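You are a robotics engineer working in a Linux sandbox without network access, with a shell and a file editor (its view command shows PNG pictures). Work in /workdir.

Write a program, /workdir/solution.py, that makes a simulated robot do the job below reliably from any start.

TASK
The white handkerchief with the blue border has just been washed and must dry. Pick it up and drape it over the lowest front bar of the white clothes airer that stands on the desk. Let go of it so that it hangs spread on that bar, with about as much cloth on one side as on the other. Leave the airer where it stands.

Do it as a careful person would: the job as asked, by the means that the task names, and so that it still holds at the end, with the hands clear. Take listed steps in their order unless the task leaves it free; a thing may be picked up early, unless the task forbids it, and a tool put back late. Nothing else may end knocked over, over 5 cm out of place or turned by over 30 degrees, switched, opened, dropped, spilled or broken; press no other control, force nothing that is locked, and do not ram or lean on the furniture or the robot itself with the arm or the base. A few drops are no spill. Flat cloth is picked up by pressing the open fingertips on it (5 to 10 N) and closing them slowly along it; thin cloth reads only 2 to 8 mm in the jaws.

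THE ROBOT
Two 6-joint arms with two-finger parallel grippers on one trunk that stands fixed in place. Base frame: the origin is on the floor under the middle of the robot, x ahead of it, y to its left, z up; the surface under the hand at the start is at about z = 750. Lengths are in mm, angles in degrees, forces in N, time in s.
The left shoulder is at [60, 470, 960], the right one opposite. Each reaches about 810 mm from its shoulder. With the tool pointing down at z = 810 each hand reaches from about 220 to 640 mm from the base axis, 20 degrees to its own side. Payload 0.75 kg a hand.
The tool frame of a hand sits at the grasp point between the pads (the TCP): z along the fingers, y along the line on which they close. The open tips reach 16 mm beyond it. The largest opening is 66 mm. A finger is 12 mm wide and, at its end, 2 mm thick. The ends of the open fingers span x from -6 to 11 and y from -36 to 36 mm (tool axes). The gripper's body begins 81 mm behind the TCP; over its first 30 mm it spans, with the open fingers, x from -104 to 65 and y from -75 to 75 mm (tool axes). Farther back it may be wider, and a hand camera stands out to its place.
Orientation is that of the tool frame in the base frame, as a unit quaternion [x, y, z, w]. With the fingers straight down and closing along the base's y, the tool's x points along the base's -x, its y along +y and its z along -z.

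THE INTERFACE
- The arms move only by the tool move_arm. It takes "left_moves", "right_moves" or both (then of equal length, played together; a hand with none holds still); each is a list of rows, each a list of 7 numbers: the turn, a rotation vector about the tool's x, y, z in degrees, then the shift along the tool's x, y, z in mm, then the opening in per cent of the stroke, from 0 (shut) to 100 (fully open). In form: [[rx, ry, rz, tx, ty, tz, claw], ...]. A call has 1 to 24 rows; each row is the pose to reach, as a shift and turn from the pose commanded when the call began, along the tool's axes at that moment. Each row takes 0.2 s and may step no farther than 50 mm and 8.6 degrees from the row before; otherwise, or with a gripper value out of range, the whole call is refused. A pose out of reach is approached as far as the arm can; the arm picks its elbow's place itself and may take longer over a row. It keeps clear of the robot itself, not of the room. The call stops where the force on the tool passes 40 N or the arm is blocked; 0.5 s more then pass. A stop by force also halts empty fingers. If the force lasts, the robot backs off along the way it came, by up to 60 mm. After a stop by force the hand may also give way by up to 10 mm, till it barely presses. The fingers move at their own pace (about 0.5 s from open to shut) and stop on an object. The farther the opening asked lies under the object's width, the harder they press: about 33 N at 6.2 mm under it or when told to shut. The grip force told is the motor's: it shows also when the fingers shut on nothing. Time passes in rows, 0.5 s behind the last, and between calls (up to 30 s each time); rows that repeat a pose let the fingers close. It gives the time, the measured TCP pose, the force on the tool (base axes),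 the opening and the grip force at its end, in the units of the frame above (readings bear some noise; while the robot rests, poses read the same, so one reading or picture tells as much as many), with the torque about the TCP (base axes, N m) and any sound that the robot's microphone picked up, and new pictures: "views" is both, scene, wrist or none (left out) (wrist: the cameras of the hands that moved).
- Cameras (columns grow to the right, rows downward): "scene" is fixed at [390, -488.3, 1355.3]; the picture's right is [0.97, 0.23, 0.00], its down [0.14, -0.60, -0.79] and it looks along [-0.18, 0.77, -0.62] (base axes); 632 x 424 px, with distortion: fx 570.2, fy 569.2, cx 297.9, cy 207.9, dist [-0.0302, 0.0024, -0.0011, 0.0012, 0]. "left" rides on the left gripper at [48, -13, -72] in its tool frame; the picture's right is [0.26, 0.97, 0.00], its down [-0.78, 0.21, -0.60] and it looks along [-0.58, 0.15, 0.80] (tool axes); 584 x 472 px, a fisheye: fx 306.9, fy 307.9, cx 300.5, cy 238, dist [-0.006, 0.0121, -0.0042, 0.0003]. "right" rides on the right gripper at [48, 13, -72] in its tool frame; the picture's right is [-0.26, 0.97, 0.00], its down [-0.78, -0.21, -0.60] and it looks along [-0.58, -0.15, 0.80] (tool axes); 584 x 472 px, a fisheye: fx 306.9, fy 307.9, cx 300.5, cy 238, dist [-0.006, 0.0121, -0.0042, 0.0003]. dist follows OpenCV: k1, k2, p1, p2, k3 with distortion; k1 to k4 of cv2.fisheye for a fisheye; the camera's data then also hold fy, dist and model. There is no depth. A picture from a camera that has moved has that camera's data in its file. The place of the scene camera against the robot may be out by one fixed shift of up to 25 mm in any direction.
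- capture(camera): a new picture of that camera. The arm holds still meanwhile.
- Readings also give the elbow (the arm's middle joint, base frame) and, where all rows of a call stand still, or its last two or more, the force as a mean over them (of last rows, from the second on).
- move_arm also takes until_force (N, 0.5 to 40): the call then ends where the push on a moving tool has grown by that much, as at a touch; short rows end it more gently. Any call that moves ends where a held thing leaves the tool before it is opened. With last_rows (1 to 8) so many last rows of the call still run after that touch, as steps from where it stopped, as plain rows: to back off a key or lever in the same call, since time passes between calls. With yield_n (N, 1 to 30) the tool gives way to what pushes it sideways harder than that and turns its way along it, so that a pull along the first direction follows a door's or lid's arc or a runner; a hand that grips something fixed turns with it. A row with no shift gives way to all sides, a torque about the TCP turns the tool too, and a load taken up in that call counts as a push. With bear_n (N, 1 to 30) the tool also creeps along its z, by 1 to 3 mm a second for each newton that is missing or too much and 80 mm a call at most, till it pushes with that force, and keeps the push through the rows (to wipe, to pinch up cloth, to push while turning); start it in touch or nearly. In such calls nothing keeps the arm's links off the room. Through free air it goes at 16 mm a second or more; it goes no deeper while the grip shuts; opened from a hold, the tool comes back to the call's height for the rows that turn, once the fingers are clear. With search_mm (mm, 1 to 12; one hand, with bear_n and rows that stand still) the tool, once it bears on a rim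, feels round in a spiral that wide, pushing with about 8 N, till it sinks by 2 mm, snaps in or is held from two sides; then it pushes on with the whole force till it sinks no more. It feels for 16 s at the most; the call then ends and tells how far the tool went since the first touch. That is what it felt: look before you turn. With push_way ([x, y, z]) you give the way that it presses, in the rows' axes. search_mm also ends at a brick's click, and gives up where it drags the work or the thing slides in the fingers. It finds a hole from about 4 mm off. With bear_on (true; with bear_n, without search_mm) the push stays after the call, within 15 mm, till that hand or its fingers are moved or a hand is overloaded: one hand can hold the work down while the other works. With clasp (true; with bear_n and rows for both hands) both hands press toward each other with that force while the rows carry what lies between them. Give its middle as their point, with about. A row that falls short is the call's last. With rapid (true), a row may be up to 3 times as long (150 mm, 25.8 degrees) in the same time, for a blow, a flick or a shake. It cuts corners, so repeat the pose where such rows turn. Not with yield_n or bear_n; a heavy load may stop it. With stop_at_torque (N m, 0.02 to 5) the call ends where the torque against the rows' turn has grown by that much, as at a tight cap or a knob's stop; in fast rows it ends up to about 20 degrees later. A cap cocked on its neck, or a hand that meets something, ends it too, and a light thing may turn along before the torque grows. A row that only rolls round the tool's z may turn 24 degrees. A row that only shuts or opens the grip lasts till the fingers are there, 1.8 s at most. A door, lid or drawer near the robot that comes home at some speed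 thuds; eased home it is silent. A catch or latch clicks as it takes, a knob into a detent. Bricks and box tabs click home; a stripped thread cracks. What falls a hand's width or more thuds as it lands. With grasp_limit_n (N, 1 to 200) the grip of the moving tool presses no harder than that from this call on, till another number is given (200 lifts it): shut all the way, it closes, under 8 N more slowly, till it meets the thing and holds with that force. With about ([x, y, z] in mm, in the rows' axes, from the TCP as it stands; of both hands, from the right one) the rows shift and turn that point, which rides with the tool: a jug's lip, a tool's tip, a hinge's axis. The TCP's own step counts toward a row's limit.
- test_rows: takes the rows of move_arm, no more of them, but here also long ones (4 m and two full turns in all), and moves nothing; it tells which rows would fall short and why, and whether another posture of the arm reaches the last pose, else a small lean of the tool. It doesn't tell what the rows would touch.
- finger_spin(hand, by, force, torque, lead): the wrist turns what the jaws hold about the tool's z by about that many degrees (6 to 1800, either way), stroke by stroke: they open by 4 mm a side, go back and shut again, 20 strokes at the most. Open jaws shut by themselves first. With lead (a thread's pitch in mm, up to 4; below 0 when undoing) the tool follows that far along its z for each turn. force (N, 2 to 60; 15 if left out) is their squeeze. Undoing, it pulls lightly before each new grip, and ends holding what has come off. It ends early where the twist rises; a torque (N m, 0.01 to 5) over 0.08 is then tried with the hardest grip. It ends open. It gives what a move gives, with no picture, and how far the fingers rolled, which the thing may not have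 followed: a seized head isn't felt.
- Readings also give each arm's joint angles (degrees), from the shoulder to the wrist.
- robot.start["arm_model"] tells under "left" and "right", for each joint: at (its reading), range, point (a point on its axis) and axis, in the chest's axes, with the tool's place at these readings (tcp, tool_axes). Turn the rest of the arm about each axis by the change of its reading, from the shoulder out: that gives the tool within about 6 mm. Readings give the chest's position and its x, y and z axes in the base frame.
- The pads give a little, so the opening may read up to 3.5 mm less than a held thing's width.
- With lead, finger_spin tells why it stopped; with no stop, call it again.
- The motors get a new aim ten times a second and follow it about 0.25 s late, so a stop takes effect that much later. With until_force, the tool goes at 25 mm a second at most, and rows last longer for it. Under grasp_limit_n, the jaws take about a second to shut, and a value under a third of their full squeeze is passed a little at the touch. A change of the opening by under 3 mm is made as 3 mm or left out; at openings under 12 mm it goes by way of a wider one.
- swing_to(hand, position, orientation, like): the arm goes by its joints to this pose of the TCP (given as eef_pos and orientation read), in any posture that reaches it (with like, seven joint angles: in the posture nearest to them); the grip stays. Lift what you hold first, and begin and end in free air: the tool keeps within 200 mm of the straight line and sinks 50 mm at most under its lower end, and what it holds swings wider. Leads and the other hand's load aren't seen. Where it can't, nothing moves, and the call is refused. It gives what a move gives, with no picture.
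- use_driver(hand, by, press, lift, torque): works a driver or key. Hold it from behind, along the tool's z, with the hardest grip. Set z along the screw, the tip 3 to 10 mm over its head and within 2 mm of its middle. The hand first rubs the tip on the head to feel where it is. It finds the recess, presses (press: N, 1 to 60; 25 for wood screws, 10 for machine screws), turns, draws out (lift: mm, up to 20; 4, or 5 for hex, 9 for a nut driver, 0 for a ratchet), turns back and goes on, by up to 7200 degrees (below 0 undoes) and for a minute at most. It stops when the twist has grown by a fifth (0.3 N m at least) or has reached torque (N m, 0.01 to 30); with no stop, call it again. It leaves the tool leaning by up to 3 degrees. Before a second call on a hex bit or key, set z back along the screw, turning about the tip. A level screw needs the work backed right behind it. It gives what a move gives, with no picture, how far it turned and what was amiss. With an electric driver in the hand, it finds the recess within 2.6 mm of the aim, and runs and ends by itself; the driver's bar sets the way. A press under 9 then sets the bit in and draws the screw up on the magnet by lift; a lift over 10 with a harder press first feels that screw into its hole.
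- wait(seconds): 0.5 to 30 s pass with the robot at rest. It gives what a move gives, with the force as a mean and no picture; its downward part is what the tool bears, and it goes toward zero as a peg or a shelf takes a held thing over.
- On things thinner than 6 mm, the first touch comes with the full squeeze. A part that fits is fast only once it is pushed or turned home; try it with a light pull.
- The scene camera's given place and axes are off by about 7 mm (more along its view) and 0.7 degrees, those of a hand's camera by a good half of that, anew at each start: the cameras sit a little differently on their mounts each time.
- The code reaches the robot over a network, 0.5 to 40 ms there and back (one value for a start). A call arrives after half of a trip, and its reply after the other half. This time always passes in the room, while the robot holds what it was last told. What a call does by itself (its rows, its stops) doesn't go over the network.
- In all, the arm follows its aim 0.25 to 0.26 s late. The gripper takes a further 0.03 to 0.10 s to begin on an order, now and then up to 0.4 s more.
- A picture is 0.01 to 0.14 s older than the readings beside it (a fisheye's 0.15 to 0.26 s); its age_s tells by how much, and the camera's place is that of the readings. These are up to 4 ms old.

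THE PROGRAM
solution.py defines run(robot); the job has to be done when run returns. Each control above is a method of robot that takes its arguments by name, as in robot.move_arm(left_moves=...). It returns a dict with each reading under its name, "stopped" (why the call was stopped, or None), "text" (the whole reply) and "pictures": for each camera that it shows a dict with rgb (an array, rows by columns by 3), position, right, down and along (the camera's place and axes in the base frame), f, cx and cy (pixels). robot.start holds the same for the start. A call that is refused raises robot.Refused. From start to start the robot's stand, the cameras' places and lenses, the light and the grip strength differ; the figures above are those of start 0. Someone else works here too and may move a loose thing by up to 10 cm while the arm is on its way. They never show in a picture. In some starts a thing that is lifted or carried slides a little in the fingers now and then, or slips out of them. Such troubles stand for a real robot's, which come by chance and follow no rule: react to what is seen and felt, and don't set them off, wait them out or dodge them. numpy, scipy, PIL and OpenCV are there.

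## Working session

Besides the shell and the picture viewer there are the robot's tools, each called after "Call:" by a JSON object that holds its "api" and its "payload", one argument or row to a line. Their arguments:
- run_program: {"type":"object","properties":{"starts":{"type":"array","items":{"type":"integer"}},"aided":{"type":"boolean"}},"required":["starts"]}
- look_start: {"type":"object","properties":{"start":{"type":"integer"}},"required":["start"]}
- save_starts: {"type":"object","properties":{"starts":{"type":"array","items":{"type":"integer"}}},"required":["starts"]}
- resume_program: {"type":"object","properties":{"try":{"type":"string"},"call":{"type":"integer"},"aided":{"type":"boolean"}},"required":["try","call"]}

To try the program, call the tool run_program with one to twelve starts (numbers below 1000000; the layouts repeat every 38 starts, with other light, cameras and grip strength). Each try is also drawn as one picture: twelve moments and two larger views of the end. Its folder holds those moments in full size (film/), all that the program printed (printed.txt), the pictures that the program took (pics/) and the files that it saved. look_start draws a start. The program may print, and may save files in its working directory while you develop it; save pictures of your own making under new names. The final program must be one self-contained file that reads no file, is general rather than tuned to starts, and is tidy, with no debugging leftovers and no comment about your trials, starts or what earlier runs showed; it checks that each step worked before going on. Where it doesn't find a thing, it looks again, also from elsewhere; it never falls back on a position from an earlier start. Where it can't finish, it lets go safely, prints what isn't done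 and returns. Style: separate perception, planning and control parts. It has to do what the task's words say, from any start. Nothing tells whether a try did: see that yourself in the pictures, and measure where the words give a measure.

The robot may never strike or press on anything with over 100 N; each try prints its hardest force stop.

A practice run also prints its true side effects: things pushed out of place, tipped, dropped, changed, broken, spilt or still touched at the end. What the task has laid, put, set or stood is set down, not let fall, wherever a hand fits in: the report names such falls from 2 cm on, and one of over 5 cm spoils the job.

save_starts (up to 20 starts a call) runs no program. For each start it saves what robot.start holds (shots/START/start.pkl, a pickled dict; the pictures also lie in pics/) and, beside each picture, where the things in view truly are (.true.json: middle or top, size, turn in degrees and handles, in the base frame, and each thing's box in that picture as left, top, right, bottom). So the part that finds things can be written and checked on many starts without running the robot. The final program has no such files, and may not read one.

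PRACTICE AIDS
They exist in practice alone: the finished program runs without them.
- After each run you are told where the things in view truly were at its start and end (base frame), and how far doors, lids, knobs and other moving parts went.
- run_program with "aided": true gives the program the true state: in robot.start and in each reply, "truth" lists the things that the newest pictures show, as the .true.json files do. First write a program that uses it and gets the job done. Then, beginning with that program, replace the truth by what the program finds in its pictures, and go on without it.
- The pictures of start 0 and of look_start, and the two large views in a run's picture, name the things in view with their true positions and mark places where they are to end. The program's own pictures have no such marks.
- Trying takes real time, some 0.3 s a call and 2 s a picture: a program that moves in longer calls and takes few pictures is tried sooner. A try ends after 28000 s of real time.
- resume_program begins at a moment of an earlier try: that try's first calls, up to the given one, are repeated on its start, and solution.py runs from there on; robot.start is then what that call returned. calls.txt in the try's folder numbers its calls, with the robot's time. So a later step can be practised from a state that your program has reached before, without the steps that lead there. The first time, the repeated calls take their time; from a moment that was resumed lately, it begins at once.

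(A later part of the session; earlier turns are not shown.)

Call:
{"api": "run_program", "payload": {
  "starts": [300,301,302,303,304,305,306,307,308,309,310,311]
}}

```text
start 300: the program ran to its end; ended at 68 s after 31 calls; force stops 0; side effects: none; picture: runs/034_start300/film.png
truly, at the start (base frame, mm): white handkerchief middle [292.0, -49.0, 750.0], its own corners [[142.0, 93.0, 721.0], [147.0, -207.0, 742.0], [451.0, -192.0, 751.0], [428.0, 118.0, 751.0]], 93% lying open; spray bottle trigger middle [667.0, -451.0, 975.0], turned to -0.0 degrees (shut 0.0, open 20.0); blue check shirt middle [602.0, 367.0, 767.0], its own corners (two of the hem, then the upper outer ends) [[647.0, 188.0, 761.0], [792.0, 419.0, 753.0], [679.0, 493.0, 754.0], [498.0, 238.0, 751.0]], the middle of its top edge [708.0, 302.0, 751.0], 32% lying open; clothes airer middle [645.0, -120.0, 1399.0], turned -90.0 degrees
truly, at the end (base frame, mm): white handkerchief middle [443.0, -14.0, 804.0], its own corners [[385.0, 150.0, 752.0], [364.0, -152.0, 753.0], [490.0, -170.0, 751.0], [491.0, 137.0, 753.0]], 38% lying open
truly, parts that move: spray bottle trigger turns from 0 (shut) to 20 (open) degrees: -0 at the start, -0 to -0 on the way, -0 at the end; lint roller drum turns from 0 (shut) to 360 (open) degrees: -0 at the start, -0 to -0 on the way, -0 at the end; blue peg arm turns from 0 (shut) to 22 (open) degrees: -0 at the start, -0 to -0 on the way, -0 at the end; red peg arm turns from 0 (shut) to 22 (open) degrees: -0 at the start, -0 to -0 on the way, -0 at the end; green peg arm turns from 0 (shut) to 22 (open) degrees: -0 at the start, -0 to -0 on the way, -0 at the end
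Done, the handkerchief hangs: 99% of its width lies on the bar, 49% of its length on the near side.

start 301: the program ran to its end; ended at 85 s after 31 calls; force stops 0; side effects: none; picture: runs/034_start301/film.png
truly, at the start (base frame, mm): white handkerchief middle [292.0, -49.0, 750.0], its own corners [[142.0, 93.0, 721.0], [147.0, -207.0, 742.0], [451.0, -192.0, 751.0], [428.0, 118.0, 751.0]], 93% lying open; blue check shirt middle [601.0, 367.0, 767.0], its own corners (two of the hem, then the upper outer ends) [[647.0, 188.0, 761.0], [792.0, 419.0, 753.0], [679.0, 493.0, 754.0], [498.0, 239.0, 751.0]], the middle of its top edge [708.0, 302.0, 751.0], 32% lying open
truly, at the end (base frame, mm): white handkerchief middle [443.0, -22.0, 806.0], its own corners [[379.0, 140.0, 752.0], [368.0, -164.0, 753.0], [488.0, -164.0, 751.0], [487.0, 121.0, 754.0]], 37% lying open
truly, parts that move: lint roller drum turns from 0 (shut) to 360 (open) degrees: -0 at the start, -0 to -0 on the way, -0 at the end; blue peg arm turns from 0 (shut) to 22 (open) degrees: -0 at the start, -0 to -0 on the way, -0 at the end; red peg arm turns from 0 (shut) to 22 (open) degrees: -0 at the start, -0 to -0 on the way, -0 at the end; green peg arm turns from 0 (shut) to 22 (open) degrees: -0 at the start, -0 to -0 on the way, -0 at the end
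Done, the handkerchief hangs: 98% of its width lies on the bar, 51% of its length on the near side.

start 302: the program ran to its end; ended at 75 s after 32 calls; force stops 0; side effects: none; picture: runs/034_start302/film.png
truly, at the start (base frame, mm): white handkerchief middle [292.0, -49.0, 750.0], its own corners [[142.0, 93.0, 721.0], [147.0, -207.0, 742.0], [451.0, -192.0, 751.0], [428.0, 118.0, 751.0]], 93% lying open; spray bottle trigger middle [667.0, -451.0, 975.0], turned to -0.0 degrees (shut 0.0, open 20.0); blue check shirt middle [602.0, 367.0, 767.0], its own corners (two of the hem, then the upper outer ends) [[647.0, 188.0, 761.0], [792.0, 419.0, 753.0], [679.0, 493.0, 754.0], [498.0, 238.0, 751.0]], the middle of its top edge [708.0, 302.0, 751.0], 32% lying open; spray bottle middle [680.0, -485.0, 885.0], turned -70.0 degrees; clothes airer middle [645.0, -120.0, 1399.0], turned -90.0 degrees; iron heat dial middle [515.0, -610.0, 834.0], turned to 0.0 degrees (shut 0.0, open 270.0)
truly, at the end (base frame, mm): white handkerchief middle [444.0, -17.0, 804.0], its own corners [[386.0, 145.0, 752.0], [375.0, -160.0, 753.0], [493.0, -175.0, 751.0], [493.0, 139.0, 752.0]], 38% lying open
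truly, parts that move: spray bottle trigger turns from 0 (shut) to 20 (open) degrees: -0 at the start, -0 to -0 on the way, -0 at the end; iron heat dial turns from 0 (shut) to 270 (open) degrees: 0 at the start, 0 to 0 on the way, 0 at the end; lint roller drum turns from 0 (shut) to 360 (open) degrees: -0 at the start, -0 to -0 on the way, -0 at the end; blue peg arm turns from 0 (shut) to 22 (open) degrees: -0 at the start, -0 to -0 on the way, -0 at the end; red peg arm turns from 0 (shut) to 22 (open) degrees: -0 at the start, -0 to -0 on the way, -0 at the end; green peg arm turns from 0 (shut) to 22 (open) degrees: -0 at the start, -0 to -0 on the way, -0 at the end
Done, the handkerchief hangs: 102% of its width lies on the bar, 48% of its length on the near side.

start 303: the program ran to its end; ended at 68 s after 31 calls; force stops 0; side effects: none; picture: runs/034_start303/film.png
truly, at the start (base frame, mm): white handkerchief middle [292.0, -49.0, 750.0], its own corners [[142.0, 93.0, 721.0], [147.0, -207.0, 742.0], [451.0, -192.0, 751.0], [428.0, 118.0, 751.0]], 93% lying open
truly, at the end (base frame, mm): white handkerchief middle [439.0, -25.0, 804.0], its own corners [[366.0, 134.0, 753.0], [359.0, -166.0, 752.0], [470.0, -174.0, 751.0], [487.0, 129.0, 755.0]], 38% lying open
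truly, parts that move: lint roller drum turns from 0 (shut) to 360 (open) degrees: -0 at the start, -0 to -0 on the way, -0 at the end; blue peg arm turns from 0 (shut) to 22 (open) degrees: -0 at the start, -0 to -0 on the way, -0 at the end; red peg arm turns from 0 (shut) to 22 (open) degrees: -0 at the start, -0 to -0 on the way, -0 at the end; green peg arm turns from 0 (shut) to 22 (open) degrees: -0 at the start, -0 to -0 on the way, -0 at the end
Done, the handkerchief hangs: 99% of its width lies on the bar, 52% of its length on the near side.

start 304: the program ran to its end; ended at 81 s after 32 calls; force stops 0; side effects: none; picture: runs/034_start304/film.png
truly, at the start (base frame, mm): white handkerchief middle [292.0, 1.0, 750.0], its own corners [[142.0, 143.0, 721.0], [147.0, -157.0, 742.0], [451.0, -142.0, 751.0], [428.0, 168.0, 751.0]], 93% lying open
truly, at the end (base frame, mm): white handkerchief middle [443.0, 1.0, 804.0], its own corners [[383.0, 163.0, 752.0], [371.0, -141.0, 752.0], [472.0, -156.0, 751.0], [493.0, 154.0, 753.0]], 37% lying open
truly, parts that move: spray bottle trigger turns from 0 (shut) to 20 (open) degrees: -0 at the start, -0 to -0 on the way, -0 at the end; lint roller drum turns from 0 (shut) to 360 (open) degrees: -0 at the start, -0 to -0 on the way, -0 at the end; blue peg arm turns from 0 (shut) to 22 (open) degrees: -0 at the start, -0 to -0 on the way, -0 at the end; red peg arm turns from 0 (shut) to 22 (open) degrees: -0 at the start, -0 to -0 on the way, -0 at the end; green peg arm turns from 0 (shut) to 22 (open) degrees: -0 at the start, -0 to -0 on the way, -0 at the end
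Done, the handkerchief hangs: 98% of its width lies on the bar, 49% of its length on the near side.

start 305: the program ran to its end; ended at 81 s after 32 calls; force stops 0; side effects: none; picture: runs/034_start305/film.png
truly, at the start (base frame, mm): white handkerchief middle [242.0, -49.0, 750.0], its own corners [[92.0, 93.0, 721.0], [97.0, -207.0, 742.0], [401.0, -192.0, 751.0], [378.0, 118.0, 751.0]], 93% lying open; spray bottle trigger middle [617.0, -451.0, 975.0], turned to -0.0 degrees (shut 0.0, open 20.0); spray bottle middle [630.0, -485.0, 885.0], turned -70.0 degrees; iron heat dial middle [465.0, -610.0, 834.0], turned to 0.0 degrees (shut 0.0, open 270.0); iron middle [465.0, -595.0, 831.0], turned -90.0 degrees; silicone iron rest middle [465.0, -590.0, 752.0], turned -90.0 degrees; clothes airer middle [595.0, -120.0, 1399.0], turned -90.0 degrees
truly, at the end (base frame, mm): white handkerchief middle [395.0, -12.0, 804.0], its own corners [[331.0, 146.0, 752.0], [325.0, -156.0, 752.0], [449.0, -168.0, 751.0], [443.0, 144.0, 754.0]], 38% lying open
truly, parts that move: spray bottle trigger turns from 0 (shut) to 20 (open) degrees: -0 at the start, -0 to -0 on the way, -0 at the end; iron heat dial turns from 0 (shut) to 270 (open) degrees: 0 at the start, 0 to 0 on the way, 0 at the end; lint roller drum turns from 0 (shut) to 360 (open) degrees: -0 at the start, -0 to -0 on the way, -0 at the end; blue peg arm turns from 0 (shut) to 22 (open) degrees: -0 at the start, -0 to -0 on the way, -0 at the end; red peg arm turns from 0 (shut) to 22 (open) degrees: -0 at the start, -0 to -0 on the way, -0 at the end; green peg arm turns from 0 (shut) to 22 (open) degrees: -0 at the start, -0 to -0 on the way, -0 at the end
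Done, the handkerchief hangs: 104% of its width lies on the bar, 49% of its length on the near side.

start 306: the program ran to its end; ended at 74 s after 31 calls; force stops 0; side effects: none; picture: runs/034_start306/film.png
truly, at the start (base frame, mm): white handkerchief middle [292.0, -49.0, 750.0], its own corners [[142.0, 93.0, 721.0], [147.0, -207.0, 742.0], [451.0, -192.0, 751.0], [428.0, 118.0, 751.0]], 93% lying open
truly, at the end (base frame, mm): white handkerchief middle [446.0, -6.0, 804.0], its own corners [[380.0, 148.0, 752.0], [381.0, -154.0, 752.0], [500.0, -151.0, 751.0], [495.0, 150.0, 757.0]], 38% lying open
truly, parts that move: lint roller drum turns from 0 (shut) to 360 (open) degrees: -0 at the start, -0 to -0 on the way, -0 at the end; blue peg arm turns from 0 (shut) to 22 (open) degrees: -0 at the start, -0 to -0 on the way, -0 at the end; red peg arm turns from 0 (shut) to 22 (open) degrees: -0 at the start, -0 to -0 on the way, -0 at the end; green peg arm turns from 0 (shut) to 22 (open) degrees: -0 at the start, -0 to -0 on the way, -0 at the end
Done, the handkerchief hangs: 95% of its width lies on the bar, 48% of its length on the near side.

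start 307: the program ran to its end; ended at 68 s after 31 calls; force stops 0; side effects: none; picture: runs/034_start307/film.png
truly, at the start (base frame, mm): white handkerchief middle [292.0, 1.0, 750.0], its own corners [[142.0, 143.0, 721.0], [147.0, -157.0, 742.0], [451.0, -142.0, 751.0], [428.0, 168.0, 751.0]], 93% lying open; spray bottle trigger middle [667.0, -401.0, 975.0], turned to -0.0 degrees (shut 0.0, open 20.0)
truly, at the end (base frame, mm): white handkerchief middle [442.0, 3.0, 804.0], its own corners [[378.0, 164.0, 753.0], [364.0, -136.0, 753.0], [460.0, -139.0, 751.0], [487.0, 154.0, 754.0]], 36% lying open
truly, parts that move: spray bottle trigger turns from 0 (shut) to 20 (open) degrees: -0 at the start, -0 to -0 on the way, -0 at the end; lint roller drum turns from 0 (shut) to 360 (open) degrees: -0 at the start, -0 to -0 on the way, -0 at the end; blue peg arm turns from 0 (shut) to 22 (open) degrees: -0 at the start, -0 to -0 on the way, -0 at the end; red peg arm turns from 0 (shut) to 22 (open) degrees: -0 at the start, -0 to -0 on the way, -0 at the end; green peg arm turns from 0 (shut) to 22 (open) degrees: -0 at the start, -0 to -0 on the way, -0 at the end
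Done, the handkerchief hangs: 98% of its width lies on the bar, 51% of its length on the near side.

start 308: the program ran to its end; ended at 75 s after 32 calls; force stops 0; side effects: none; picture: runs/034_start308/film.png
truly, at the start (base frame, mm): white handkerchief middle [242.0, -49.0, 750.0], its own corners [[92.0, 93.0, 721.0], [97.0, -207.0, 742.0], [401.0, -192.0, 751.0], [378.0, 118.0, 751.0]], 93% lying open; blue check shirt middle [552.0, 367.0, 767.0], its own corners (two of the hem, then the upper outer ends) [[597.0, 188.0, 761.0], [742.0, 419.0, 753.0], [629.0, 493.0, 754.0], [448.0, 238.0, 751.0]], the middle of its top edge [658.0, 302.0, 751.0], 32% lying open; clothes airer middle [595.0, -120.0, 1399.0], turned -90.0 degrees
truly, at the end (base frame, mm): white handkerchief middle [396.0, 0.0, 805.0], its own corners [[342.0, 159.0, 752.0], [324.0, -142.0, 752.0], [445.0, -155.0, 751.0], [448.0, 156.0, 754.0]], 38% lying open
truly, parts that move: lint roller drum turns from 0 (shut) to 360 (open) degrees: -0 at the start, -0 to -0 on the way, -0 at the end; blue peg arm turns from 0 (shut) to 22 (open) degrees: -0 at the start, -0 to -0 on the way, -0 at the end; red peg arm turns from 0 (shut) to 22 (open) degrees: -0 at the start, -0 to -0 on the way, -0 at the end; green peg arm turns from 0 (shut) to 22 (open) degrees: -0 at the start, -0 to -0 on the way, -0 at the end
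Done, the handkerchief hangs: 101% of its width lies on the bar, 48% of its length on the near side.

start 309: the program ran to its end; ended at 74 s after 31 calls; force stops 0; side effects: none; picture: runs/034_start309/film.png
truly, at the start (base frame, mm): white handkerchief middle [292.0, -49.0, 750.0], its own corners [[142.0, 93.0, 721.0], [147.0, -207.0, 742.0], [451.0, -192.0, 751.0], [428.0, 118.0, 751.0]], 93% lying open; blue check shirt middle [602.0, 367.0, 767.0], its own corners (two of the hem, then the upper outer ends) [[647.0, 188.0, 761.0], [792.0, 419.0, 753.0], [679.0, 493.0, 754.0], [498.0, 238.0, 751.0]], the middle of its top edge [708.0, 302.0, 751.0], 32% lying open
truly, at the end (base frame, mm): white handkerchief middle [444.0, -8.0, 804.0], its own corners [[390.0, 156.0, 752.0], [367.0, -146.0, 753.0], [484.0, -165.0, 751.0], [499.0, 146.0, 753.0]], 39% lying open
truly, parts that move: lint roller drum turns from 0 (shut) to 360 (open) degrees: -0 at the start, -0 to -0 on the way, -0 at the end; blue peg arm turns from 0 (shut) to 22 (open) degrees: -0 at the start, -0 to -0 on the way, -0 at the end; red peg arm turns from 0 (shut) to 22 (open) degrees: -0 at the start, -0 to -0 on the way, -0 at the end; green peg arm turns from 0 (shut) to 22 (open) degrees: -0 at the start, -0 to -0 on the way, -0 at the end
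Done, the handkerchief hangs: 98% of its width lies on the bar, 48% of its length on the near side.

start 310: the program ran to its end; ended at 73 s after 31 calls; force stops 0; side effects: none; picture: runs/034_start310/film.png
truly, at the start (base frame, mm): white handkerchief middle [292.0, 1.0, 750.0], its own corners [[142.0, 143.0, 721.0], [147.0, -157.0, 742.0], [451.0, -142.0, 751.0], [428.0, 168.0, 751.0]], 93% lying open; spray bottle trigger middle [667.0, -401.0, 975.0], turned to -0.0 degrees (shut 0.0, open 20.0); spray bottle middle [680.0, -435.0, 885.0], turned -70.0 degrees
truly, at the end (base frame, mm): white handkerchief middle [438.0, -5.0, 804.0], its own corners [[361.0, 152.0, 753.0], [361.0, -149.0, 752.0], [468.0, -154.0, 751.0], [478.0, 149.0, 753.0]], 38% lying open
truly, parts that move: spray bottle trigger turns from 0 (shut) to 20 (open) degrees: -0 at the start, -0 to -0 on the way, -0 at the end; lint roller drum turns from 0 (shut) to 360 (open) degrees: -0 at the start, -0 to -0 on the way, -0 at the end; blue peg arm turns from 0 (shut) to 22 (open) degrees: -0 at the start, -0 to -0 on the way, -0 at the end; red peg arm turns from 0 (shut) to 22 (open) degrees: -0 at the start, -0 to -0 on the way, -0 at the end; green peg arm turns from 0 (shut) to 22 (open) degrees: -0 at the start, -0 to -0 on the way, -0 at the end
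Done, the handkerchief hangs: 100% of its width lies on the bar, 52% of its length on the near side.

start 311: the program ran to its end; ended at 70 s after 32 calls; force stops 0; side effects: none; picture: runs/034_start311/film.png
truly, at the start (base frame, mm): white handkerchief middle [242.0, -49.0, 750.0], its own corners [[92.0, 93.0, 721.0], [97.0, -207.0, 742.0], [401.0, -192.0, 751.0], [378.0, 118.0, 751.0]], 93% lying open; blue check shirt middle [552.0, 367.0, 767.0], its own corners (two of the hem, then the upper outer ends) [[597.0, 188.0, 761.0], [742.0, 419.0, 753.0], [629.0, 493.0, 754.0], [448.0, 238.0, 751.0]], the middle of its top edge [658.0, 302.0, 751.0], 32% lying open; spray bottle middle [630.0, -485.0, 885.0], turned -70.0 degrees; iron heat dial middle [465.0, -610.0, 834.0], turned to 0.0 degrees (shut 0.0, open 270.0)
truly, at the end (base frame, mm): white handkerchief middle [392.0, -11.0, 804.0], its own corners [[329.0, 150.0, 752.0], [317.0, -152.0, 753.0], [442.0, -166.0, 756.0], [451.0, 141.0, 755.0]], 39% lying open
truly, parts that move: iron heat dial turns from 0 (shut) to 270 (open) degrees: 0 at the start, 0 to 0 on the way, 0 at the end; lint roller drum turns from 0 (shut) to 360 (open) degrees: -0 at the start, -0 to -0 on the way, -0 at the end; blue peg arm turns from 0 (shut) to 22 (open) degrees: -0 at the start, -0 to -0 on the way, -0 at the end; red peg arm turns from 0 (shut) to 22 (open) degrees: -0 at the start, -0 to -0 on the way, -0 at the end; green peg arm turns from 0 (shut) to 22 (open) degrees: -0 at the start, -0 to -0 on the way, -0 at the end
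Done, the handkerchief hangs: 99% of its width lies on the bar, 52% of its length on the near side.
```

```bash
cd /workdir && sed -n 420,1043p solution.py | head -330
```

```text
        distance = np.linalg.norm(np.cross(centre - camera[:3, 3], leftward))
        along = camera[:3, 3] @ leftward + distance * (rays @ leftward) / np.hypot(rays @ forward, rays @ UP)
        sightings += np.histogram(along, edges)[0] > 0
    cells = longest_run(sightings >= 3)
    if not len(cells):
        return None
    right, left = edges[cells[0]], edges[cells[-1] + 1]
    others = np.delete(survey.bars, bar, axis=0) - survey.bars[bar]
    return Airer(centre + 0.5 * (left + right) * leftward, survey.heading, 0.5 * (left - right), others)


DESK_CELL = 2.0
DESK_CELLS = np.stack(np.meshgrid(np.arange(185.0, 720.0, DESK_CELL), np.arange(-500.0, 500.0, DESK_CELL),
                                  [DESK_Z + 1.0], indexing="ij"), axis=-1)[:, :, 0]


def look_at(points, view, survey):
    """A view's colours at a grid of points, and which of the points it shows."""
    camera = survey.camera(view)
    rays = (points - camera[:3, 3]) @ camera[:3, :3]
    shown = view.sample(cv2.erode(view.lit, np.ones((3, 3), np.uint8)), rays) > 0
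    return view.sample(view.rgb, rays).astype(float), shown


def warmth(colour):
    return (colour[..., 0] - colour[..., 2]) / (colour[..., 0] + colour[..., 2] + 1.0)


def classify(points, views, survey):
    """For a grid of points: is there no wood behind it in any view, is it white, is it shown at all."""
    wood, white, shown = np.zeros((3, *points.shape[:2]), bool)
    for view in views:
        desk, desk_shown = look_at(DESK_CELLS[::3, ::3], view, survey)
        if not desk_shown.any():
            continue
        colour, here = look_at(points, view, survey)
        coolness = np.percentile(warmth(desk[desk_shown]), 75) - warmth(colour)
        wood |= here & (coolness < 0.15)
        white |= here & (coolness > 0.15) & (coolness < 0.38)
        shown |= here
    return shown & ~wood, white & ~wood, shown


def cloth_region(views, survey):
    """The desk cells behind the largest mostly white patch, and the cells that are shown."""
    covered, white, shown = classify(DESK_CELLS, views, survey)
    solid = cv2.morphologyEx(covered.astype(np.uint8), cv2.MORPH_OPEN, np.ones((15, 15), np.uint8))
    patches, count = ndimage.label(solid)
    if not count:
        return np.zeros_like(shown), shown
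    merit = ndimage.sum(np.where(white, 1.0, -1.0), patches, np.arange(1, count + 1))
    patch = (patches == merit.argmax() + 1) & (merit.max() * DESK_CELL ** 2 > 2500.0)
    return ndimage.binary_dilation(patch, iterations=5, mask=covered), shown


def far_corner(region, shown, hand, heading):
    """The cloth's far corner on one hand's side, or None where it is not in plain sight."""
    if not region.any():
        return None
    forward, leftward = heading_axes(heading)
    cells = DESK_CELLS[region]
    corner = cells[np.argsort(cells @ (forward + SIDE[hand] * leftward))[-3:]].mean(axis=0)
    around = np.linalg.norm(DESK_CELLS - corner, axis=2) < 10.0
    return corner if shown[around].mean() > 0.9 else None


@dataclass
class Cloth:
    """The square handkerchief: its far corner on each hand's side, and its size when it lies flat."""
    corners: dict
    size: float

    @property
    def span(self):
        return np.linalg.norm(self.corners["left"] - self.corners["right"])

    @property
    def heading(self):
        edge = self.corners["left"] - self.corners["right"]
        return np.arctan2(-edge[0], edge[1])


def find_cloth(views, survey):
    """The cloth on the desk, or None if its far corners do not both show."""
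    region, shown = cloth_region(views, survey)
    corners = {hand: far_corner(region, shown, hand, survey.heading) for hand in HANDS}
    if any(corner is None for corner in corners.values()):
        return None
    span = np.linalg.norm(corners["left"] - corners["right"])
    return Cloth(corners, span) if span > 100.0 else None


def refine_cloth(cloth, views, survey, hands):
    """These hands' corners from close by; None if one is no longer about where it was.

    A hand's own view is the most exact, but only both views together tell a raised fold from a corner.
    """
    corners = dict(cloth.corners)
    for hand in hands:
        own = [view for view in views if view.hand == hand]
        found = [far_corner(*cloth_region(some, survey), hand, cloth.heading) for some in (own, views)]
        found = [corner for corner in found if corner is not None and np.linalg.norm(corner - corners[hand]) < 25.0]
        if not found:
            return None
        corners[hand] = found[0]
    return Cloth(corners, cloth.size)


def measure_drape(views, survey, airer):
    """How wide the cloth hangs on the bar, and how long it is on the robot's side."""
    height = airer.middle[2] - DESK_Z
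    down, out = np.arange(15.0, height, 5.0), np.arange(0.0, 200.0, 5.0)
    profile = [(10.0, 15.0)] + [(0.0, -drop) for drop in down] + [(-reach, -height) for reach in out]
    sagging = 0.7 * np.hypot(out, height) + 0.3 * (out + height)
    lengths = np.r_[0.0, down, sagging]
    lefts = np.arange(-airer.half_length - 30.0, airer.half_length + 30.0, 5.0)
    points = np.array([[airer.point(ahead, left, up) for left in lefts] for ahead, up in profile])
    covered = classify(points, views, survey)[0]
    cells = np.cumprod(covered[1:], axis=0).sum(axis=0)
    hanging = longest_run(~covered[0] & (cells >= 3))
    return (5.0 * len(hanging), np.median(lengths[cells[hanging]])) if len(hanging) else (0.0, 0.0)


# ------------------------------------------------------------------ planning

# The fingertips' edge that meets the desk, in the tool frame.
TIP = np.array([9.0, 0.0, 16.0])
# The hand's side outline from that edge: (up along the fingers, towards the camera mount).
HAND_OUTLINE = np.array([
    (0, -2), (0, 15), (58, 36), (97, 41), (100, 51), (125, 54), (128, 74), (104, 117), (127, 127),
    (150, 79), (147, 51), (175, 51), (230, 41), (240, 9), (230, -21), (128, -21), (105, -26),
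    (100, -53), (88, -57), (76, -46), (92, -19), (58, -18)], np.float32)
HAND_HALF_WIDTH = 75.0
BAR_RADIUS = 4.0

HEM_MARGIN, LONGEST_HEM_MARGIN = 28.0, 48.0     # from a pinch to the cloth's far edge
SIDE_MARGIN, LEAST_SIDE_MARGIN = 44.0, 25.0     # from a pinch to the cloth's side edge
LEAST_HAND_SPAN = 204.0                         # between the pinches, to keep the hands apart
DEEPEST_PINCH = -8.0                            # ahead of the bar, for the hand to stay in front of it
GREATEST_SKEW = np.radians(7.0)                 # of a hand against the bar
FRONT = -10.0                                   # ahead of the bar, where a far edge out of reach is laid
SLACK = 6.0                                     # in the cloth between the carrying hands
STATIONS_BEFORE_BAR = 3

# Places of the fingertips for looking, as (x, z, tilt); all lie close to the robot.
BAR_LOOKS = [(290, 1130, 35), (310, 1190, 68), (290, 1010, 45), (290, 930, 55), (265, 1035, 5)]
MORE_BAR_LOOKS = [(270, 1150, 55), (270, 1070, 60), (270, 970, 40), (270, 1060, 25)]
CLOTH_LOOKS = [(265, 1035, 5), (270, 1100, 12), (280, 960, 20)]
DRAPE_LOOKS = [(270, 970, 40), (270, 1090, 28), (265, 1035, 5)]
LOOK_SPREAD = 130.0


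def hand_pose(tip, tilt, heading=0.0, roll=0.0):
    """The tool pose with its fingertips at tip, the fingers tilted forward from straight down."""
    rotation = Rotation.from_euler("ZXY", [heading, np.radians(roll), np.radians(180.0 - tilt)]).as_matrix()
    return make_pose(rotation, tip - rotation @ TIP)


def tip_of(pose):
    return pose[:3, 3] + pose[:3, :3] @ TIP


def look_poses(x, z, tilt):
    return {hand: hand_pose(np.array([x, SIDE[hand] * LOOK_SPREAD, z]), tilt) for hand in HANDS}


HOME = look_poses(*CLOTH_LOOKS[0])


def clearance(airer, ahead, up, tilt):
    """The gap between the bars and a hand whose tips are that far ahead of and above the lowest one."""
    sin, cos = np.sin(np.radians(tilt)), np.cos(np.radians(tilt))
    bars = np.vstack([(0.0, 0.0), airer.other_bars]) - (ahead, up)
    in_hand = bars @ np.array([[-sin, cos], [cos, sin]])
    return min(-cv2.pointPolygonTest(HAND_OUTLINE, tuple(map(float, bar)), True) for bar in in_hand) - BAR_RADIUS


@dataclass
class Pinch:
    """Where one hand pinches the cloth, and how much cloth lies beyond that point."""
    side: float
    point: np.ndarray
    tilt: float
    heading: float
    hem_margin: float

    def pose(self, back=0.0, up=0.0, inward=0.0, rock=0.0):
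        """The hand drawn back along its fingers, raised, slid inward or rocked onto its inner finger."""
        tip = self.point + up * UP - self.side * inward * heading_axes(self.heading)[1]
        pose = hand_pose(tip, self.tilt, self.heading, self.side * rock)
        return shifted(pose, -back * pose[:3, 2])


def poses_at(pinches, **offsets):
    """A waypoint for both hands; one without a pinch stays at home."""
    return {**HOME, **{hand: pinch.pose(**offsets) for hand, pinch in pinches.items()}}


def place_on_bar(airer, half_span):
    """The place along the bar nearest to the robot's middle that leaves room for hands so far to each side."""
    room = airer.half_length - half_span - HAND_HALF_WIDTH - 25.0
    if room < 0.0:
        raise Setback("the bar is too short for both hands")
    return np.clip(airer.local(airer.middle * [1.0, 0.0, 1.0])[1], -room, room)


def way_to_front(cloth, airer, hand, span):
    """The shift that takes a far corner to its end of an edge of this span, square in front of the bar."""
    left = place_on_bar(airer, 0.5 * span - SIDE_MARGIN) + 0.5 * SIDE[hand] * span
    return (airer.point(FRONT, left, 0.0) - cloth.corners[hand]) * [1.0, 1.0, 0.0]


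def plan_pinches(cloth, airer):
    """A pinch inside each far corner that a hand can reach between the airer's legs and in front of its bar.

    Of corners that lie too close together for both hands, the one that is farther out of place is taken.
    """
    forward, leftward = heading_axes(cloth.heading)
    heading = np.clip(cloth.heading, airer.heading - GREATEST_SKEW, airer.heading + GREATEST_SKEW)
    room = 0.5 * (cloth.span - LEAST_HAND_SPAN)
    side_margin = np.clip(room, LEAST_SIDE_MARGIN, SIDE_MARGIN)
    pinches = {}
    for hand, corner in cloth.corners.items():
        point = corner - HEM_MARGIN * forward - SIDE[hand] * side_margin * leftward
        too_deep = max(airer.local(point)[0] - DEEPEST_PINCH, 0.0)
        point = point - too_deep * forward
        ahead, left, up = airer.local(point)
        tilt = next((tilt for tilt in (15.0, 25.0, 35.0) if clearance(airer, ahead, up, tilt) > 45.0), 37.0)
        if abs(left) < airer.half_length - HAND_HALF_WIDTH:
            pinches[hand] = Pinch(SIDE[hand], point, tilt, heading, HEM_MARGIN + too_deep)
    if not pinches:
        raise Setback("no hand fits at the handkerchief's corners")
    if room < LEAST_SIDE_MARGIN:
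        hand = max(pinches, key=lambda hand: np.linalg.norm(way_to_front(cloth, airer, hand, cloth.size)))
        return {hand: pinches[hand]}
    return pinches


def ready_to_drape(pinches):
    """Whether both hands have the cloth near enough to its far edge."""
    return len(pinches) == len(HANDS) and all(pinch.hem_margin < LONGEST_HEM_MARGIN for pinch in pinches.values())


def plan_drag(cloth, airer, pinches):
    """Where to take these pinches so that the cloth comes to lie spread where both hands can reach its corners."""
    span = cloth.span if len(pinches) == len(HANDS) else cloth.size
    return {hand: replace(pinch, point=pinch.point + way_to_front(cloth, airer, hand, span), heading=airer.heading)
            for hand, pinch in pinches.items()}


def corridor(pull):
    """Stations (ahead, up, tilt) over the lowest bar and under the next, ending pull away from it."""
    return [(-85.0, -25.0, 35.0), (-78.0, 50.0, 38.0), (-42.0, 76.0, 42.0), (-6.0, 75.0, 45.0),
            (30.0, 50.0, 52.0), (58.0, 16.0, 38.0), (min(86.0, pull - 10.0), 0.0, 30.0),
            (0.99 * pull, -0.15 * pull, 29.0)]


def plan_drape(cloth, airer, pinches):
    """Waypoints that draw half of the cloth over the bar, squared up: those up to the bar and those beyond."""
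    half_span = 0.5 * (np.linalg.norm(pinches["left"].point - pinches["right"].point) - SLACK)
    middle = place_on_bar(airer, half_span)
    poses = {}
    for hand, pinch in pinches.items():
        stations = corridor(0.5 * cloth.size - pinch.hem_margin - BAR_RADIUS)
        if min(clearance(airer, *station) for station in stations) < 15.0:
            raise Setback("the hands do not fit between the bars")
        left = middle + pinch.side * half_span
        poses[hand] = [hand_pose(airer.point(ahead, left, up), tilt, airer.heading) for ahead, up, tilt in stations]
    waypoints = [dict(zip(poses, pair)) for pair in zip(*poses.values())]
    return waypoints[:STATIONS_BEFORE_BAR], waypoints[STATIONS_BEFORE_BAR:]


# ------------------------------------------------------------------- control

OPEN, AJAR, SHUT = 100.0, 60.0, 0.0     # per cent of the stroke
STROKE = 66.0
FINGER_THICKNESS = 2.0
MAX_ROWS = 24
CLAW_STEP = 6.0                         # per cent in one row
TURN_STEP = np.radians(7.0)             # in one row
CARRY_STEP = 11.0                       # in one row, with the cloth in the hands
HELD_WIDTH = 0.7                        # shut fingers read more than this on cloth
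PRESS_FORCE = 8.0                       # N
ARM_STIFFNESS = 0.8                     # N for each mm commanded into the desk
ROCK = 3.5                              # to either side, to feel for the desk's level
INWARD_SLIDE = 12.0                     # of each hand while it shuts


class Arms:
    """Moves both hands to true poses, allowing for the joint offsets that the survey has found."""

    def __init__(self, robot):
        self.robot, self.reply = robot, robot.start
        self.chains = {hand: Chain(robot.start, hand) for hand in HANDS}
        self.survey = Survey(self.chains)
        self.aims = {hand: self._read_pose(hand) for hand in HANDS}
        self.claw = min(OPEN, OPEN * self.width("left") / STROKE)
        self.trims = {}

    def pose(self, hand):
        """Where the hand truly is."""
        return self.chains[hand].correction(self._angles(hand), self.survey.offsets(hand))[0] @ self._read_pose(hand)

    def tip(self, hand):
        return tip_of(self.pose(hand))

    def lean(self, hand):
        """By how many radians the line between the fingertips rises to the left."""
        return np.arcsin(self.pose(hand)[2, 1])

    def width(self, hand):
        return self.reply[hand + "_grip_width"]

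    def lift_force(self, hand):
        return self.reply[hand + "_force"][2]

    def move(self, *waypoints, step=30.0, claw=None, rest=0):
        """Take the hands through waypoints ({hand: pose}), step mm a row, and reach the opening claw on the way."""
        self._play(self._plan_rows(waypoints, step, claw, rest))

    def look(self, waypoint, step=30.0, claw=None):
        """Move, come to rest and return both hand cameras' views."""
        self._play(self._plan_rows([waypoint], step, claw, 2), views="wrist")
        return [View(hand, self.reply["pictures"][hand], self._angles(hand)) for hand in HANDS]

    def grip(self, claw):
        """Change the opening where the hands are and let the fingers finish."""
        self._play([(self.aims, 0.5 * (self.claw + claw))] + [(self.aims, claw)] * 4)

    def trim(self, hand, change):
```

```bash
cd /workdir && sed -n 750,1043p solution.py
```

```text
        """Add a turn and shift to this hand's later commands, against the joints' sag and friction."""
        self.trims[hand] = self.trims.get(hand, 0.0) + change

    def drop_trims(self):
        self.trims = {}

    def _angles(self, hand):
        return self.chains[hand].angles(self.reply[hand + "_joint angles"])

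    def _read_pose(self, hand):
        rotation = Rotation.from_quat(self.reply[hand + "_orientation"]).as_matrix()
        return make_pose(rotation, self.reply[hand + "_eef_pos"])

    def _command(self, hand, pose):
        """The pose to ask for so that the hand truly gets to this one."""
        chain, offsets = self.chains[hand], self.survey.offsets(hand)
        angles = chain.inverse(pose, self._angles(hand) + offsets) - offsets
        return changed(np.linalg.inv(chain.correction(angles, offsets)[0]) @ pose, self.trims.get(hand, np.zeros(6)))

    def _plan_rows(self, waypoints, step, claw, rest):
        """Rows as (aims, opening)."""
        claw = self.claw if claw is None else claw
        fewest = max(1.0, abs(claw - self.claw) / CLAW_STEP / len(waypoints))
        aims = [self.aims]
        for waypoint in waypoints:
            start = aims[-1]
            changes = {hand: pose_change(start[hand], self._command(hand, waypoint[hand])) for hand in HANDS}
            turn, shift = np.linalg.norm(np.reshape(list(changes.values()), (-1, 2, 3)), axis=2).max(axis=0)
            count = int(np.ceil(max(turn / TURN_STEP, shift / step, fewest)))
            aims += [{hand: changed(start[hand], changes[hand] * k / count) for hand in HANDS}
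                     for k in range(1, count + 1)]
        rows = list(zip(aims, np.linspace(self.claw, claw, len(aims))))[1:]
        return rows + rows[-1:] * rest

    def _play(self, rows, **last_call):
        while rows:
            chunk, rows = rows[:MAX_ROWS], rows[MAX_ROWS:]
            moves = {hand + "_moves": [self._row(hand, aims[hand], claw) for aims, claw in chunk] for hand in HANDS}
            try:
                self.reply = self.robot.move_arm(**moves, **({} if rows else last_call))
            except self.robot.Refused as refusal:
                raise Setback(f"a move was refused: {refusal}") from refusal
            if self.reply["stopped"]:
                rows = self._take_stop(chunk) + rows
            else:
                self.aims, self.claw = chunk[-1]

    def _take_stop(self, rows):
        """The rows still to play after cloth has moved in the fingers; other stops are setbacks."""
        self.aims = {hand: self._read_pose(hand) for hand in HANDS}
        shift = re.search(r"row (\d+).*held thing", self.reply["stopped"])
        if shift and len(rows) > 1:
            return rows[min(int(shift[1]), len(rows) - 1):]
        raise Setback(f"a move was {self.reply['stopped']}")

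    def _row(self, hand, pose, claw):
        relative = np.linalg.inv(self.aims[hand]) @ pose
        turn = Rotation.from_matrix(relative[:3, :3]).as_rotvec(degrees=True)
        return [float(value) for value in (*turn, *relative[:3, 3], claw)]


def check_arrived(arms, poses):
    for hand, pose in poses.items():
        if np.linalg.norm(arms.tip(hand) - tip_of(pose)) > 30.0:
            raise Setback(f"the {hand} hand fell short of its place")


def check_held(arms, hands):
    for hand in hands:
        if arms.width(hand) < HELD_WIDTH:
            raise Setback(f"the {hand} hand does not hold the handkerchief")


def go_back(arms, route, step):
    """Return to the start of a route of waypoints from the leg that the hands are on."""
    here = np.ravel([arms.tip(hand) for hand in HANDS])
    places = np.array([np.ravel([tip_of(poses[hand]) for hand in HANDS]) for poses in route])
    legs = np.diff(places, axis=0, append=places[-1:])
    shares = np.clip(np.sum((here - places) * legs, axis=1) / (np.sum(legs ** 2, axis=1) + 1e-9), 0.0, 1.0)
    leg = np.linalg.norm(places + shares[:, None] * legs - here, axis=1).argmin()
    arms.move(*route[leg::-1], step=step)


def let_go(arms, route):
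    """Open the hands and withdraw them along a route that begins at home."""
    arms.drop_trims()
    for _ in range(3):
        try:
            arms.grip(max(arms.claw, AJAR))
            go_back(arms, route, step=14.0)
            check_arrived(arms, route[0])
            return
        except Setback as setback:
            print("While withdrawing:", setback)
    raise Failure("the hands could not be drawn clear")


def press_on_cloth(arms, pinches):
    """Set the fingertips on the cloth, trimming the commands until they press with PRESS_FORCE."""
    hover = poses_at(pinches, up=14.0)
    arms.move(poses_at(pinches, up=35.0), hover, step=8.0, rest=1)
    check_arrived(arms, hover)
    free_force = {hand: arms.lift_force(hand) for hand in pinches}
    for hand, pinch in pinches.items():
        arms.trim(hand, pose_change(arms.pose(hand), pinch.pose(up=8.0)))
    for _ in range(4):
        arms.move(poses_at(pinches), step=2.5, rest=1)
        missing = {hand: PRESS_FORCE - (arms.lift_force(hand) - free_force[hand]) for hand in pinches}
        if max(missing.values()) < 2.0:
            return
        for hand, force in missing.items():
            arms.trim(hand, np.r_[np.zeros(3), -UP * np.clip(force, 0.0, PRESS_FORCE) / ARM_STIFFNESS])
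    raise Setback("the fingertips did not meet the desk")


def feel_level(arms, pinches):
    """The leans at which both fingers touch: rocked away from that to either side, a pressing hand rises."""
    felt = {hand: [] for hand in pinches}
    for rock in (ROCK, -ROCK):
        arms.move(poses_at(pinches, rock=rock), rest=1)
        for hand in pinches:
            felt[hand].append((arms.lean(hand), arms.tip(hand)[2]))
    levels = {}
    for hand in pinches:
        (low_lean, low_z), (high_lean, high_z) = sorted(felt[hand])
        level = 0.5 * (low_lean + high_lean) + (low_z - high_z) / (arms.width(hand) + FINGER_THICKNESS)
        levels[hand] = np.clip(level, low_lean, high_lean)
    return levels


def level_fingers(arms, pinches):
    """Lean each hand so that both of its fingertips bear on the cloth."""
    levels = feel_level(arms, pinches)
    for _ in range(4):
        arms.move(poses_at(pinches), rest=1)
        errors = {hand: levels[hand] - arms.lean(hand) for hand in pinches}
        if max(map(abs, errors.values())) < np.radians(0.3):
            return
        for hand, error in errors.items():
            arms.trim(hand, np.r_[error * heading_axes(pinches[hand].heading)[0], np.zeros(3)])


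def pinch_cloth(arms, pinches):
    """Shut the hands on a fold each. Returns the pinches as made.

    The hands slide inward as they begin to shut, so that their inner fingers do not pull the cloth from each other.
    """
    press_on_cloth(arms, pinches)
    level_fingers(arms, pinches)
    slid = poses_at(pinches, inward=INWARD_SLIDE)
    arms.move(slid, slid, claw=SHUT, rest=2)
    arms.drop_trims()
    return {hand: replace(pinch, point=arms.tip(hand)) for hand, pinch in pinches.items()}


def set_down(arms, pinches):
    """Put the pinched folds on the desk and smooth them out with the opening fingers."""
    press_on_cloth(arms, pinches)
    arms.move(poses_at(pinches, inward=-2.0 * INWARD_SLIDE), claw=OPEN, rest=1)
    arms.drop_trims()
    arms.move(poses_at(pinches, inward=-INWARD_SLIDE, up=35.0), step=14.0)


def carry(arms, pinches, waypoints):
    """Lift the cloth and carry it through the waypoints. If that fails, lay it back where it was taken."""
    path = [poses_at(pinches, back=15.0, up=25.0)] + waypoints
    try:
        for waypoint in path:
            arms.move(waypoint, step=CARRY_STEP)
            check_held(arms, pinches)
            check_arrived(arms, waypoint)
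    except Setback:
        go_back(arms, path, step=CARRY_STEP)
        set_down(arms, pinches)
        raise


def draw_down(arms, waypoints):
    """Draw the cloth down behind the bar as far as the hands get.

    A corner that slips here falls over the bar, so the other hand goes on. The final look judges the outcome.
    """
    try:
        for waypoint in waypoints:
            arms.move(waypoint, step=CARRY_STEP)
            check_arrived(arms, waypoint)
        check_held(arms, HANDS)
    except Setback as setback:
        print("Behind the bar:", setback)


# ------------------------------------------------------------------- the job

ATTEMPTS = 6


def draw_hands_in(arms):
    """Bring the hands back to the robot, clear of the airer."""
    poses = {hand: arms.pose(hand) for hand in HANDS}
    too_far = {hand: max(pose[0, 3] - BAR_LOOKS[0][0], 0.0) for hand, pose in poses.items()}
    arms.move({hand: shifted(pose, [-too_far[hand], 0.0, 0.0]) for hand, pose in poses.items()})


def locate_airer(arms):
    """Survey the bars afresh, from further places if the first ones do not settle it."""
    arms.survey = Survey(arms.chains)
    for looks in (BAR_LOOKS, MORE_BAR_LOOKS):
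        for look in looks:
            arms.survey.add(arms.look(look_poses(*look), claw=OPEN))
        arms.survey.solve()
        airer = find_airer(arms.survey, [])
        if airer:
            return airer
    raise Setback("the airer's lowest front bar was not found")


def locate_cloth(arms):
    """Look down from one place after another until both far corners show."""
    views = []
    for look in CLOTH_LOOKS:
        views += arms.look(look_poses(*look))
        cloth = find_cloth(views, arms.survey)
        if cloth:
            return cloth
    raise Setback("the handkerchief's far corners were not found")


def close_in(arms, cloth, airer, route):
    """Come up to the far corners, looking again on the way. Returns the cloth and the airer as seen last."""
    for back in (150.0, 65.0):
        pinches = plan_pinches(cloth, airer)
        route.append(poses_at(pinches, back=back))
        views = arms.look(route[-1], step=20.0)
        close_views = [view for view in views if view.hand in pinches]
        arms.survey.add(close_views)
        arms.survey.refine()
        airer, cloth = find_airer(arms.survey, close_views), refine_cloth(cloth, views, arms.survey, pinches)
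        if airer is None or cloth is None:
            raise Setback(f"the {'handkerchief' if airer else 'airer'} is not where it was seen")
    return cloth, airer


def hang_up(arms, cloth, airer):
    """One attempt. However it ends, the hands open and go home by the route as it then stands."""
    route = [HOME]
    try:
        cloth, airer = close_in(arms, cloth, airer, route)
        pinches = plan_pinches(cloth, airer)
        route.append(poses_at(pinches))
        pinches = pinch_cloth(arms, pinches)
        if not ready_to_drape(pinches):
            moved = plan_drag(cloth, airer, pinches)
            carry(arms, pinches, [poses_at(moved, up=25.0)])
            route = [HOME, poses_at(moved, back=100.0), poses_at(moved)]
            set_down(arms, moved)
            raise Setback("the handkerchief first had to be laid out within reach of both hands")
        up_to_bar, beyond_bar = plan_drape(cloth, airer, pinches)
        route += up_to_bar
        carry(arms, pinches, up_to_bar)
        route = [HOME] + up_to_bar[1:] + beyond_bar
        draw_down(arms, beyond_bar)
    finally:
        let_go(arms, route)


def inspect(arms, cloth):
    """Check by eye that the cloth hangs spread and evenly on the bar."""
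    views = [view for look in DRAPE_LOOKS for view in arms.look(look_poses(*look), claw=OPEN)]
    width, near_length = measure_drape(views, arms.survey, find_airer(arms.survey, []))
    spread, near_share = width / cloth.size, near_length / cloth.size
    report = f"{spread:.0%} of its width lies on the bar, {near_share:.0%} of its length on the near side"
    if spread < 0.3:
        raise Setback("the handkerchief did not stay on the bar")
    if spread < 0.8 or not 0.38 < near_share < 0.62:
        raise Failure(f"the handkerchief hangs unevenly: {report}")
    print(f"Done, the handkerchief hangs: {report}.")


def run(robot):
    arms, size = Arms(robot), 0.0
    for _ in range(ATTEMPTS):
        try:
            draw_hands_in(arms)
            airer, cloth = locate_airer(arms), locate_cloth(arms)
            size = cloth.size = max(size, cloth.size)
            hang_up(arms, cloth, airer)
            inspect(arms, cloth)
            return
        except Setback as setback:
            print("Setback:", setback)
        except Failure as failure:
            print("Not done:", failure)
            return
    print("Not done: the handkerchief does not hang on the bar")
```

View /workdir/runs/034_start310/film.png

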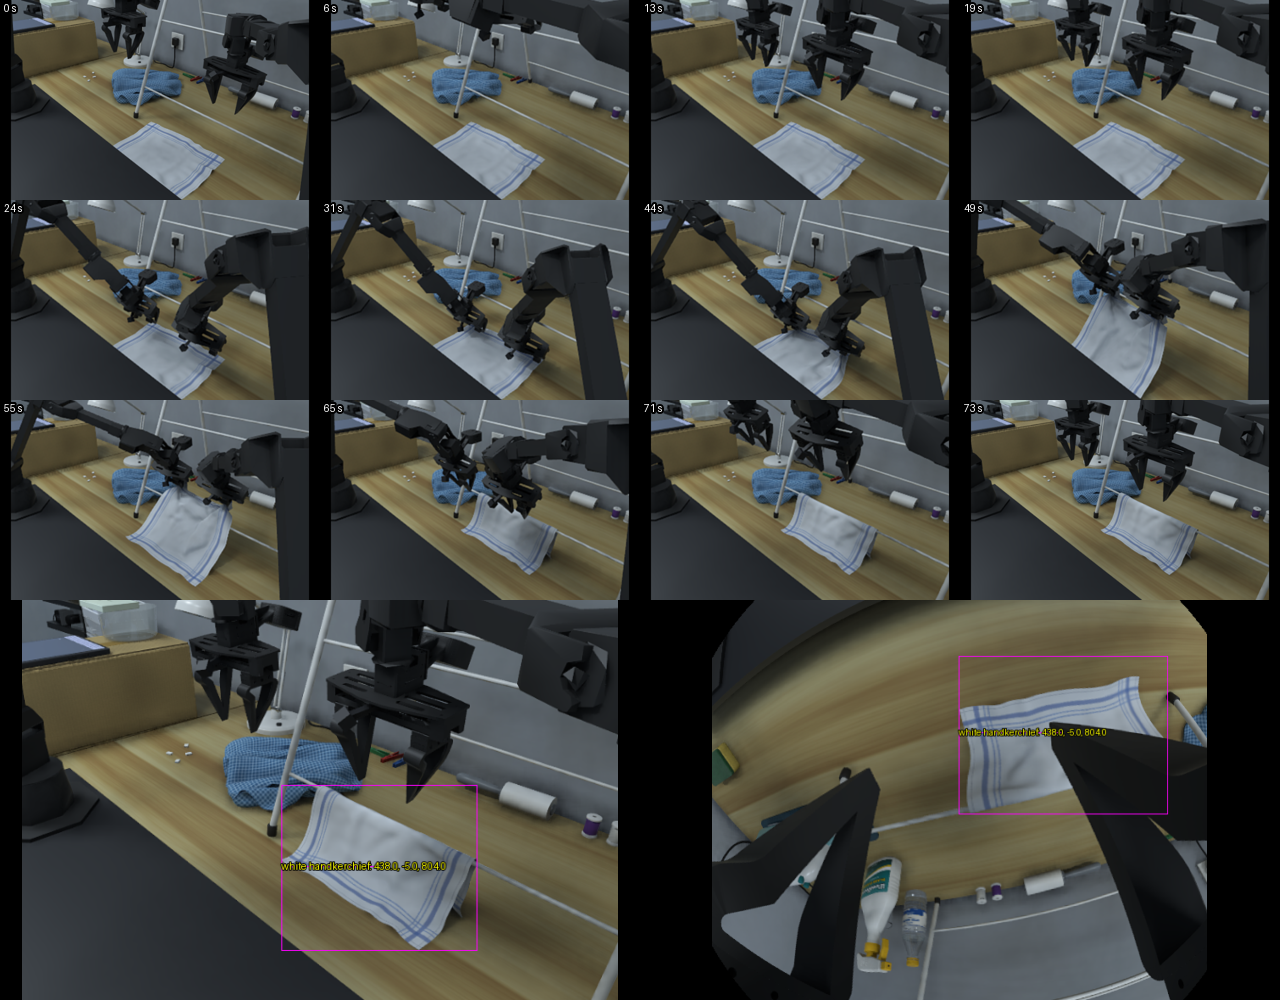

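View /workdir/runs/034_start305/film.png

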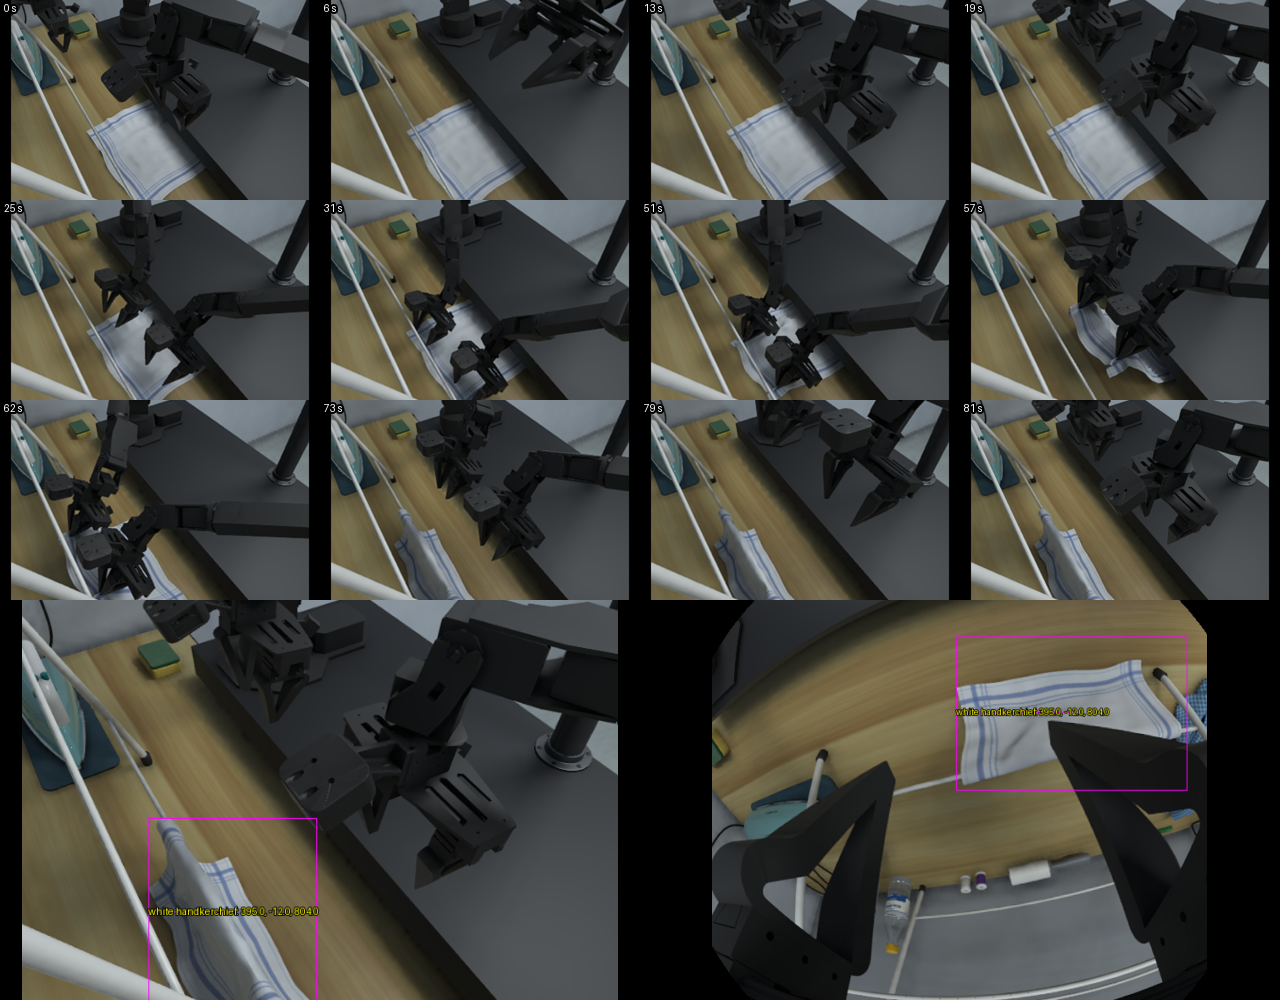

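```bash
cd /workdir && ls runs/034_start310 runs/034_start310/film && cat runs/034_start3*/printed.txt
```

```text
runs/034_start310:
calls.txt
film
film.png
pics
printed.txt
solution.py

runs/034_start310/film:
00_0s.png
01_6s.png
02_13s.png
03_19s.png
04_24s.png
05_31s.png
06_44s.png
07_49s.png
08_55s.png
09_65s.png
10_71s.png
11_73s.png
Done, the handkerchief hangs: 99% of its width lies on the bar, 49% of its length on the near side.
Done, the handkerchief hangs: 98% of its width lies on the bar, 51% of its length on the near side.
Done, the handkerchief hangs: 102% of its width lies on the bar, 48% of its length on the near side.
Done, the handkerchief hangs: 99% of its width lies on the bar, 52% of its length on the near side.
Done, the handkerchief hangs: 98% of its width lies on the bar, 49% of its length on the near side.
Done, the handkerchief hangs: 104% of its width lies on the bar, 49% of its length on the near side.
Done, the handkerchief hangs: 95% of its width lies on the bar, 48% of its length on the near side.
Done, the handkerchief hangs: 98% of its width lies on the bar, 51% of its length on the near side.
Done, the handkerchief hangs: 101% of its width lies on the bar, 48% of its length on the near side.
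Done, the handkerchief hangs: 98% of its width lies on the bar, 48% of its length on the near side.
Done, the handkerchief hangs: 100% of its width lies on the bar, 52% of its length on the near side.
Done, the handkerchief hangs: 99% of its width lies on the bar, 52% of its length on the near side.
```

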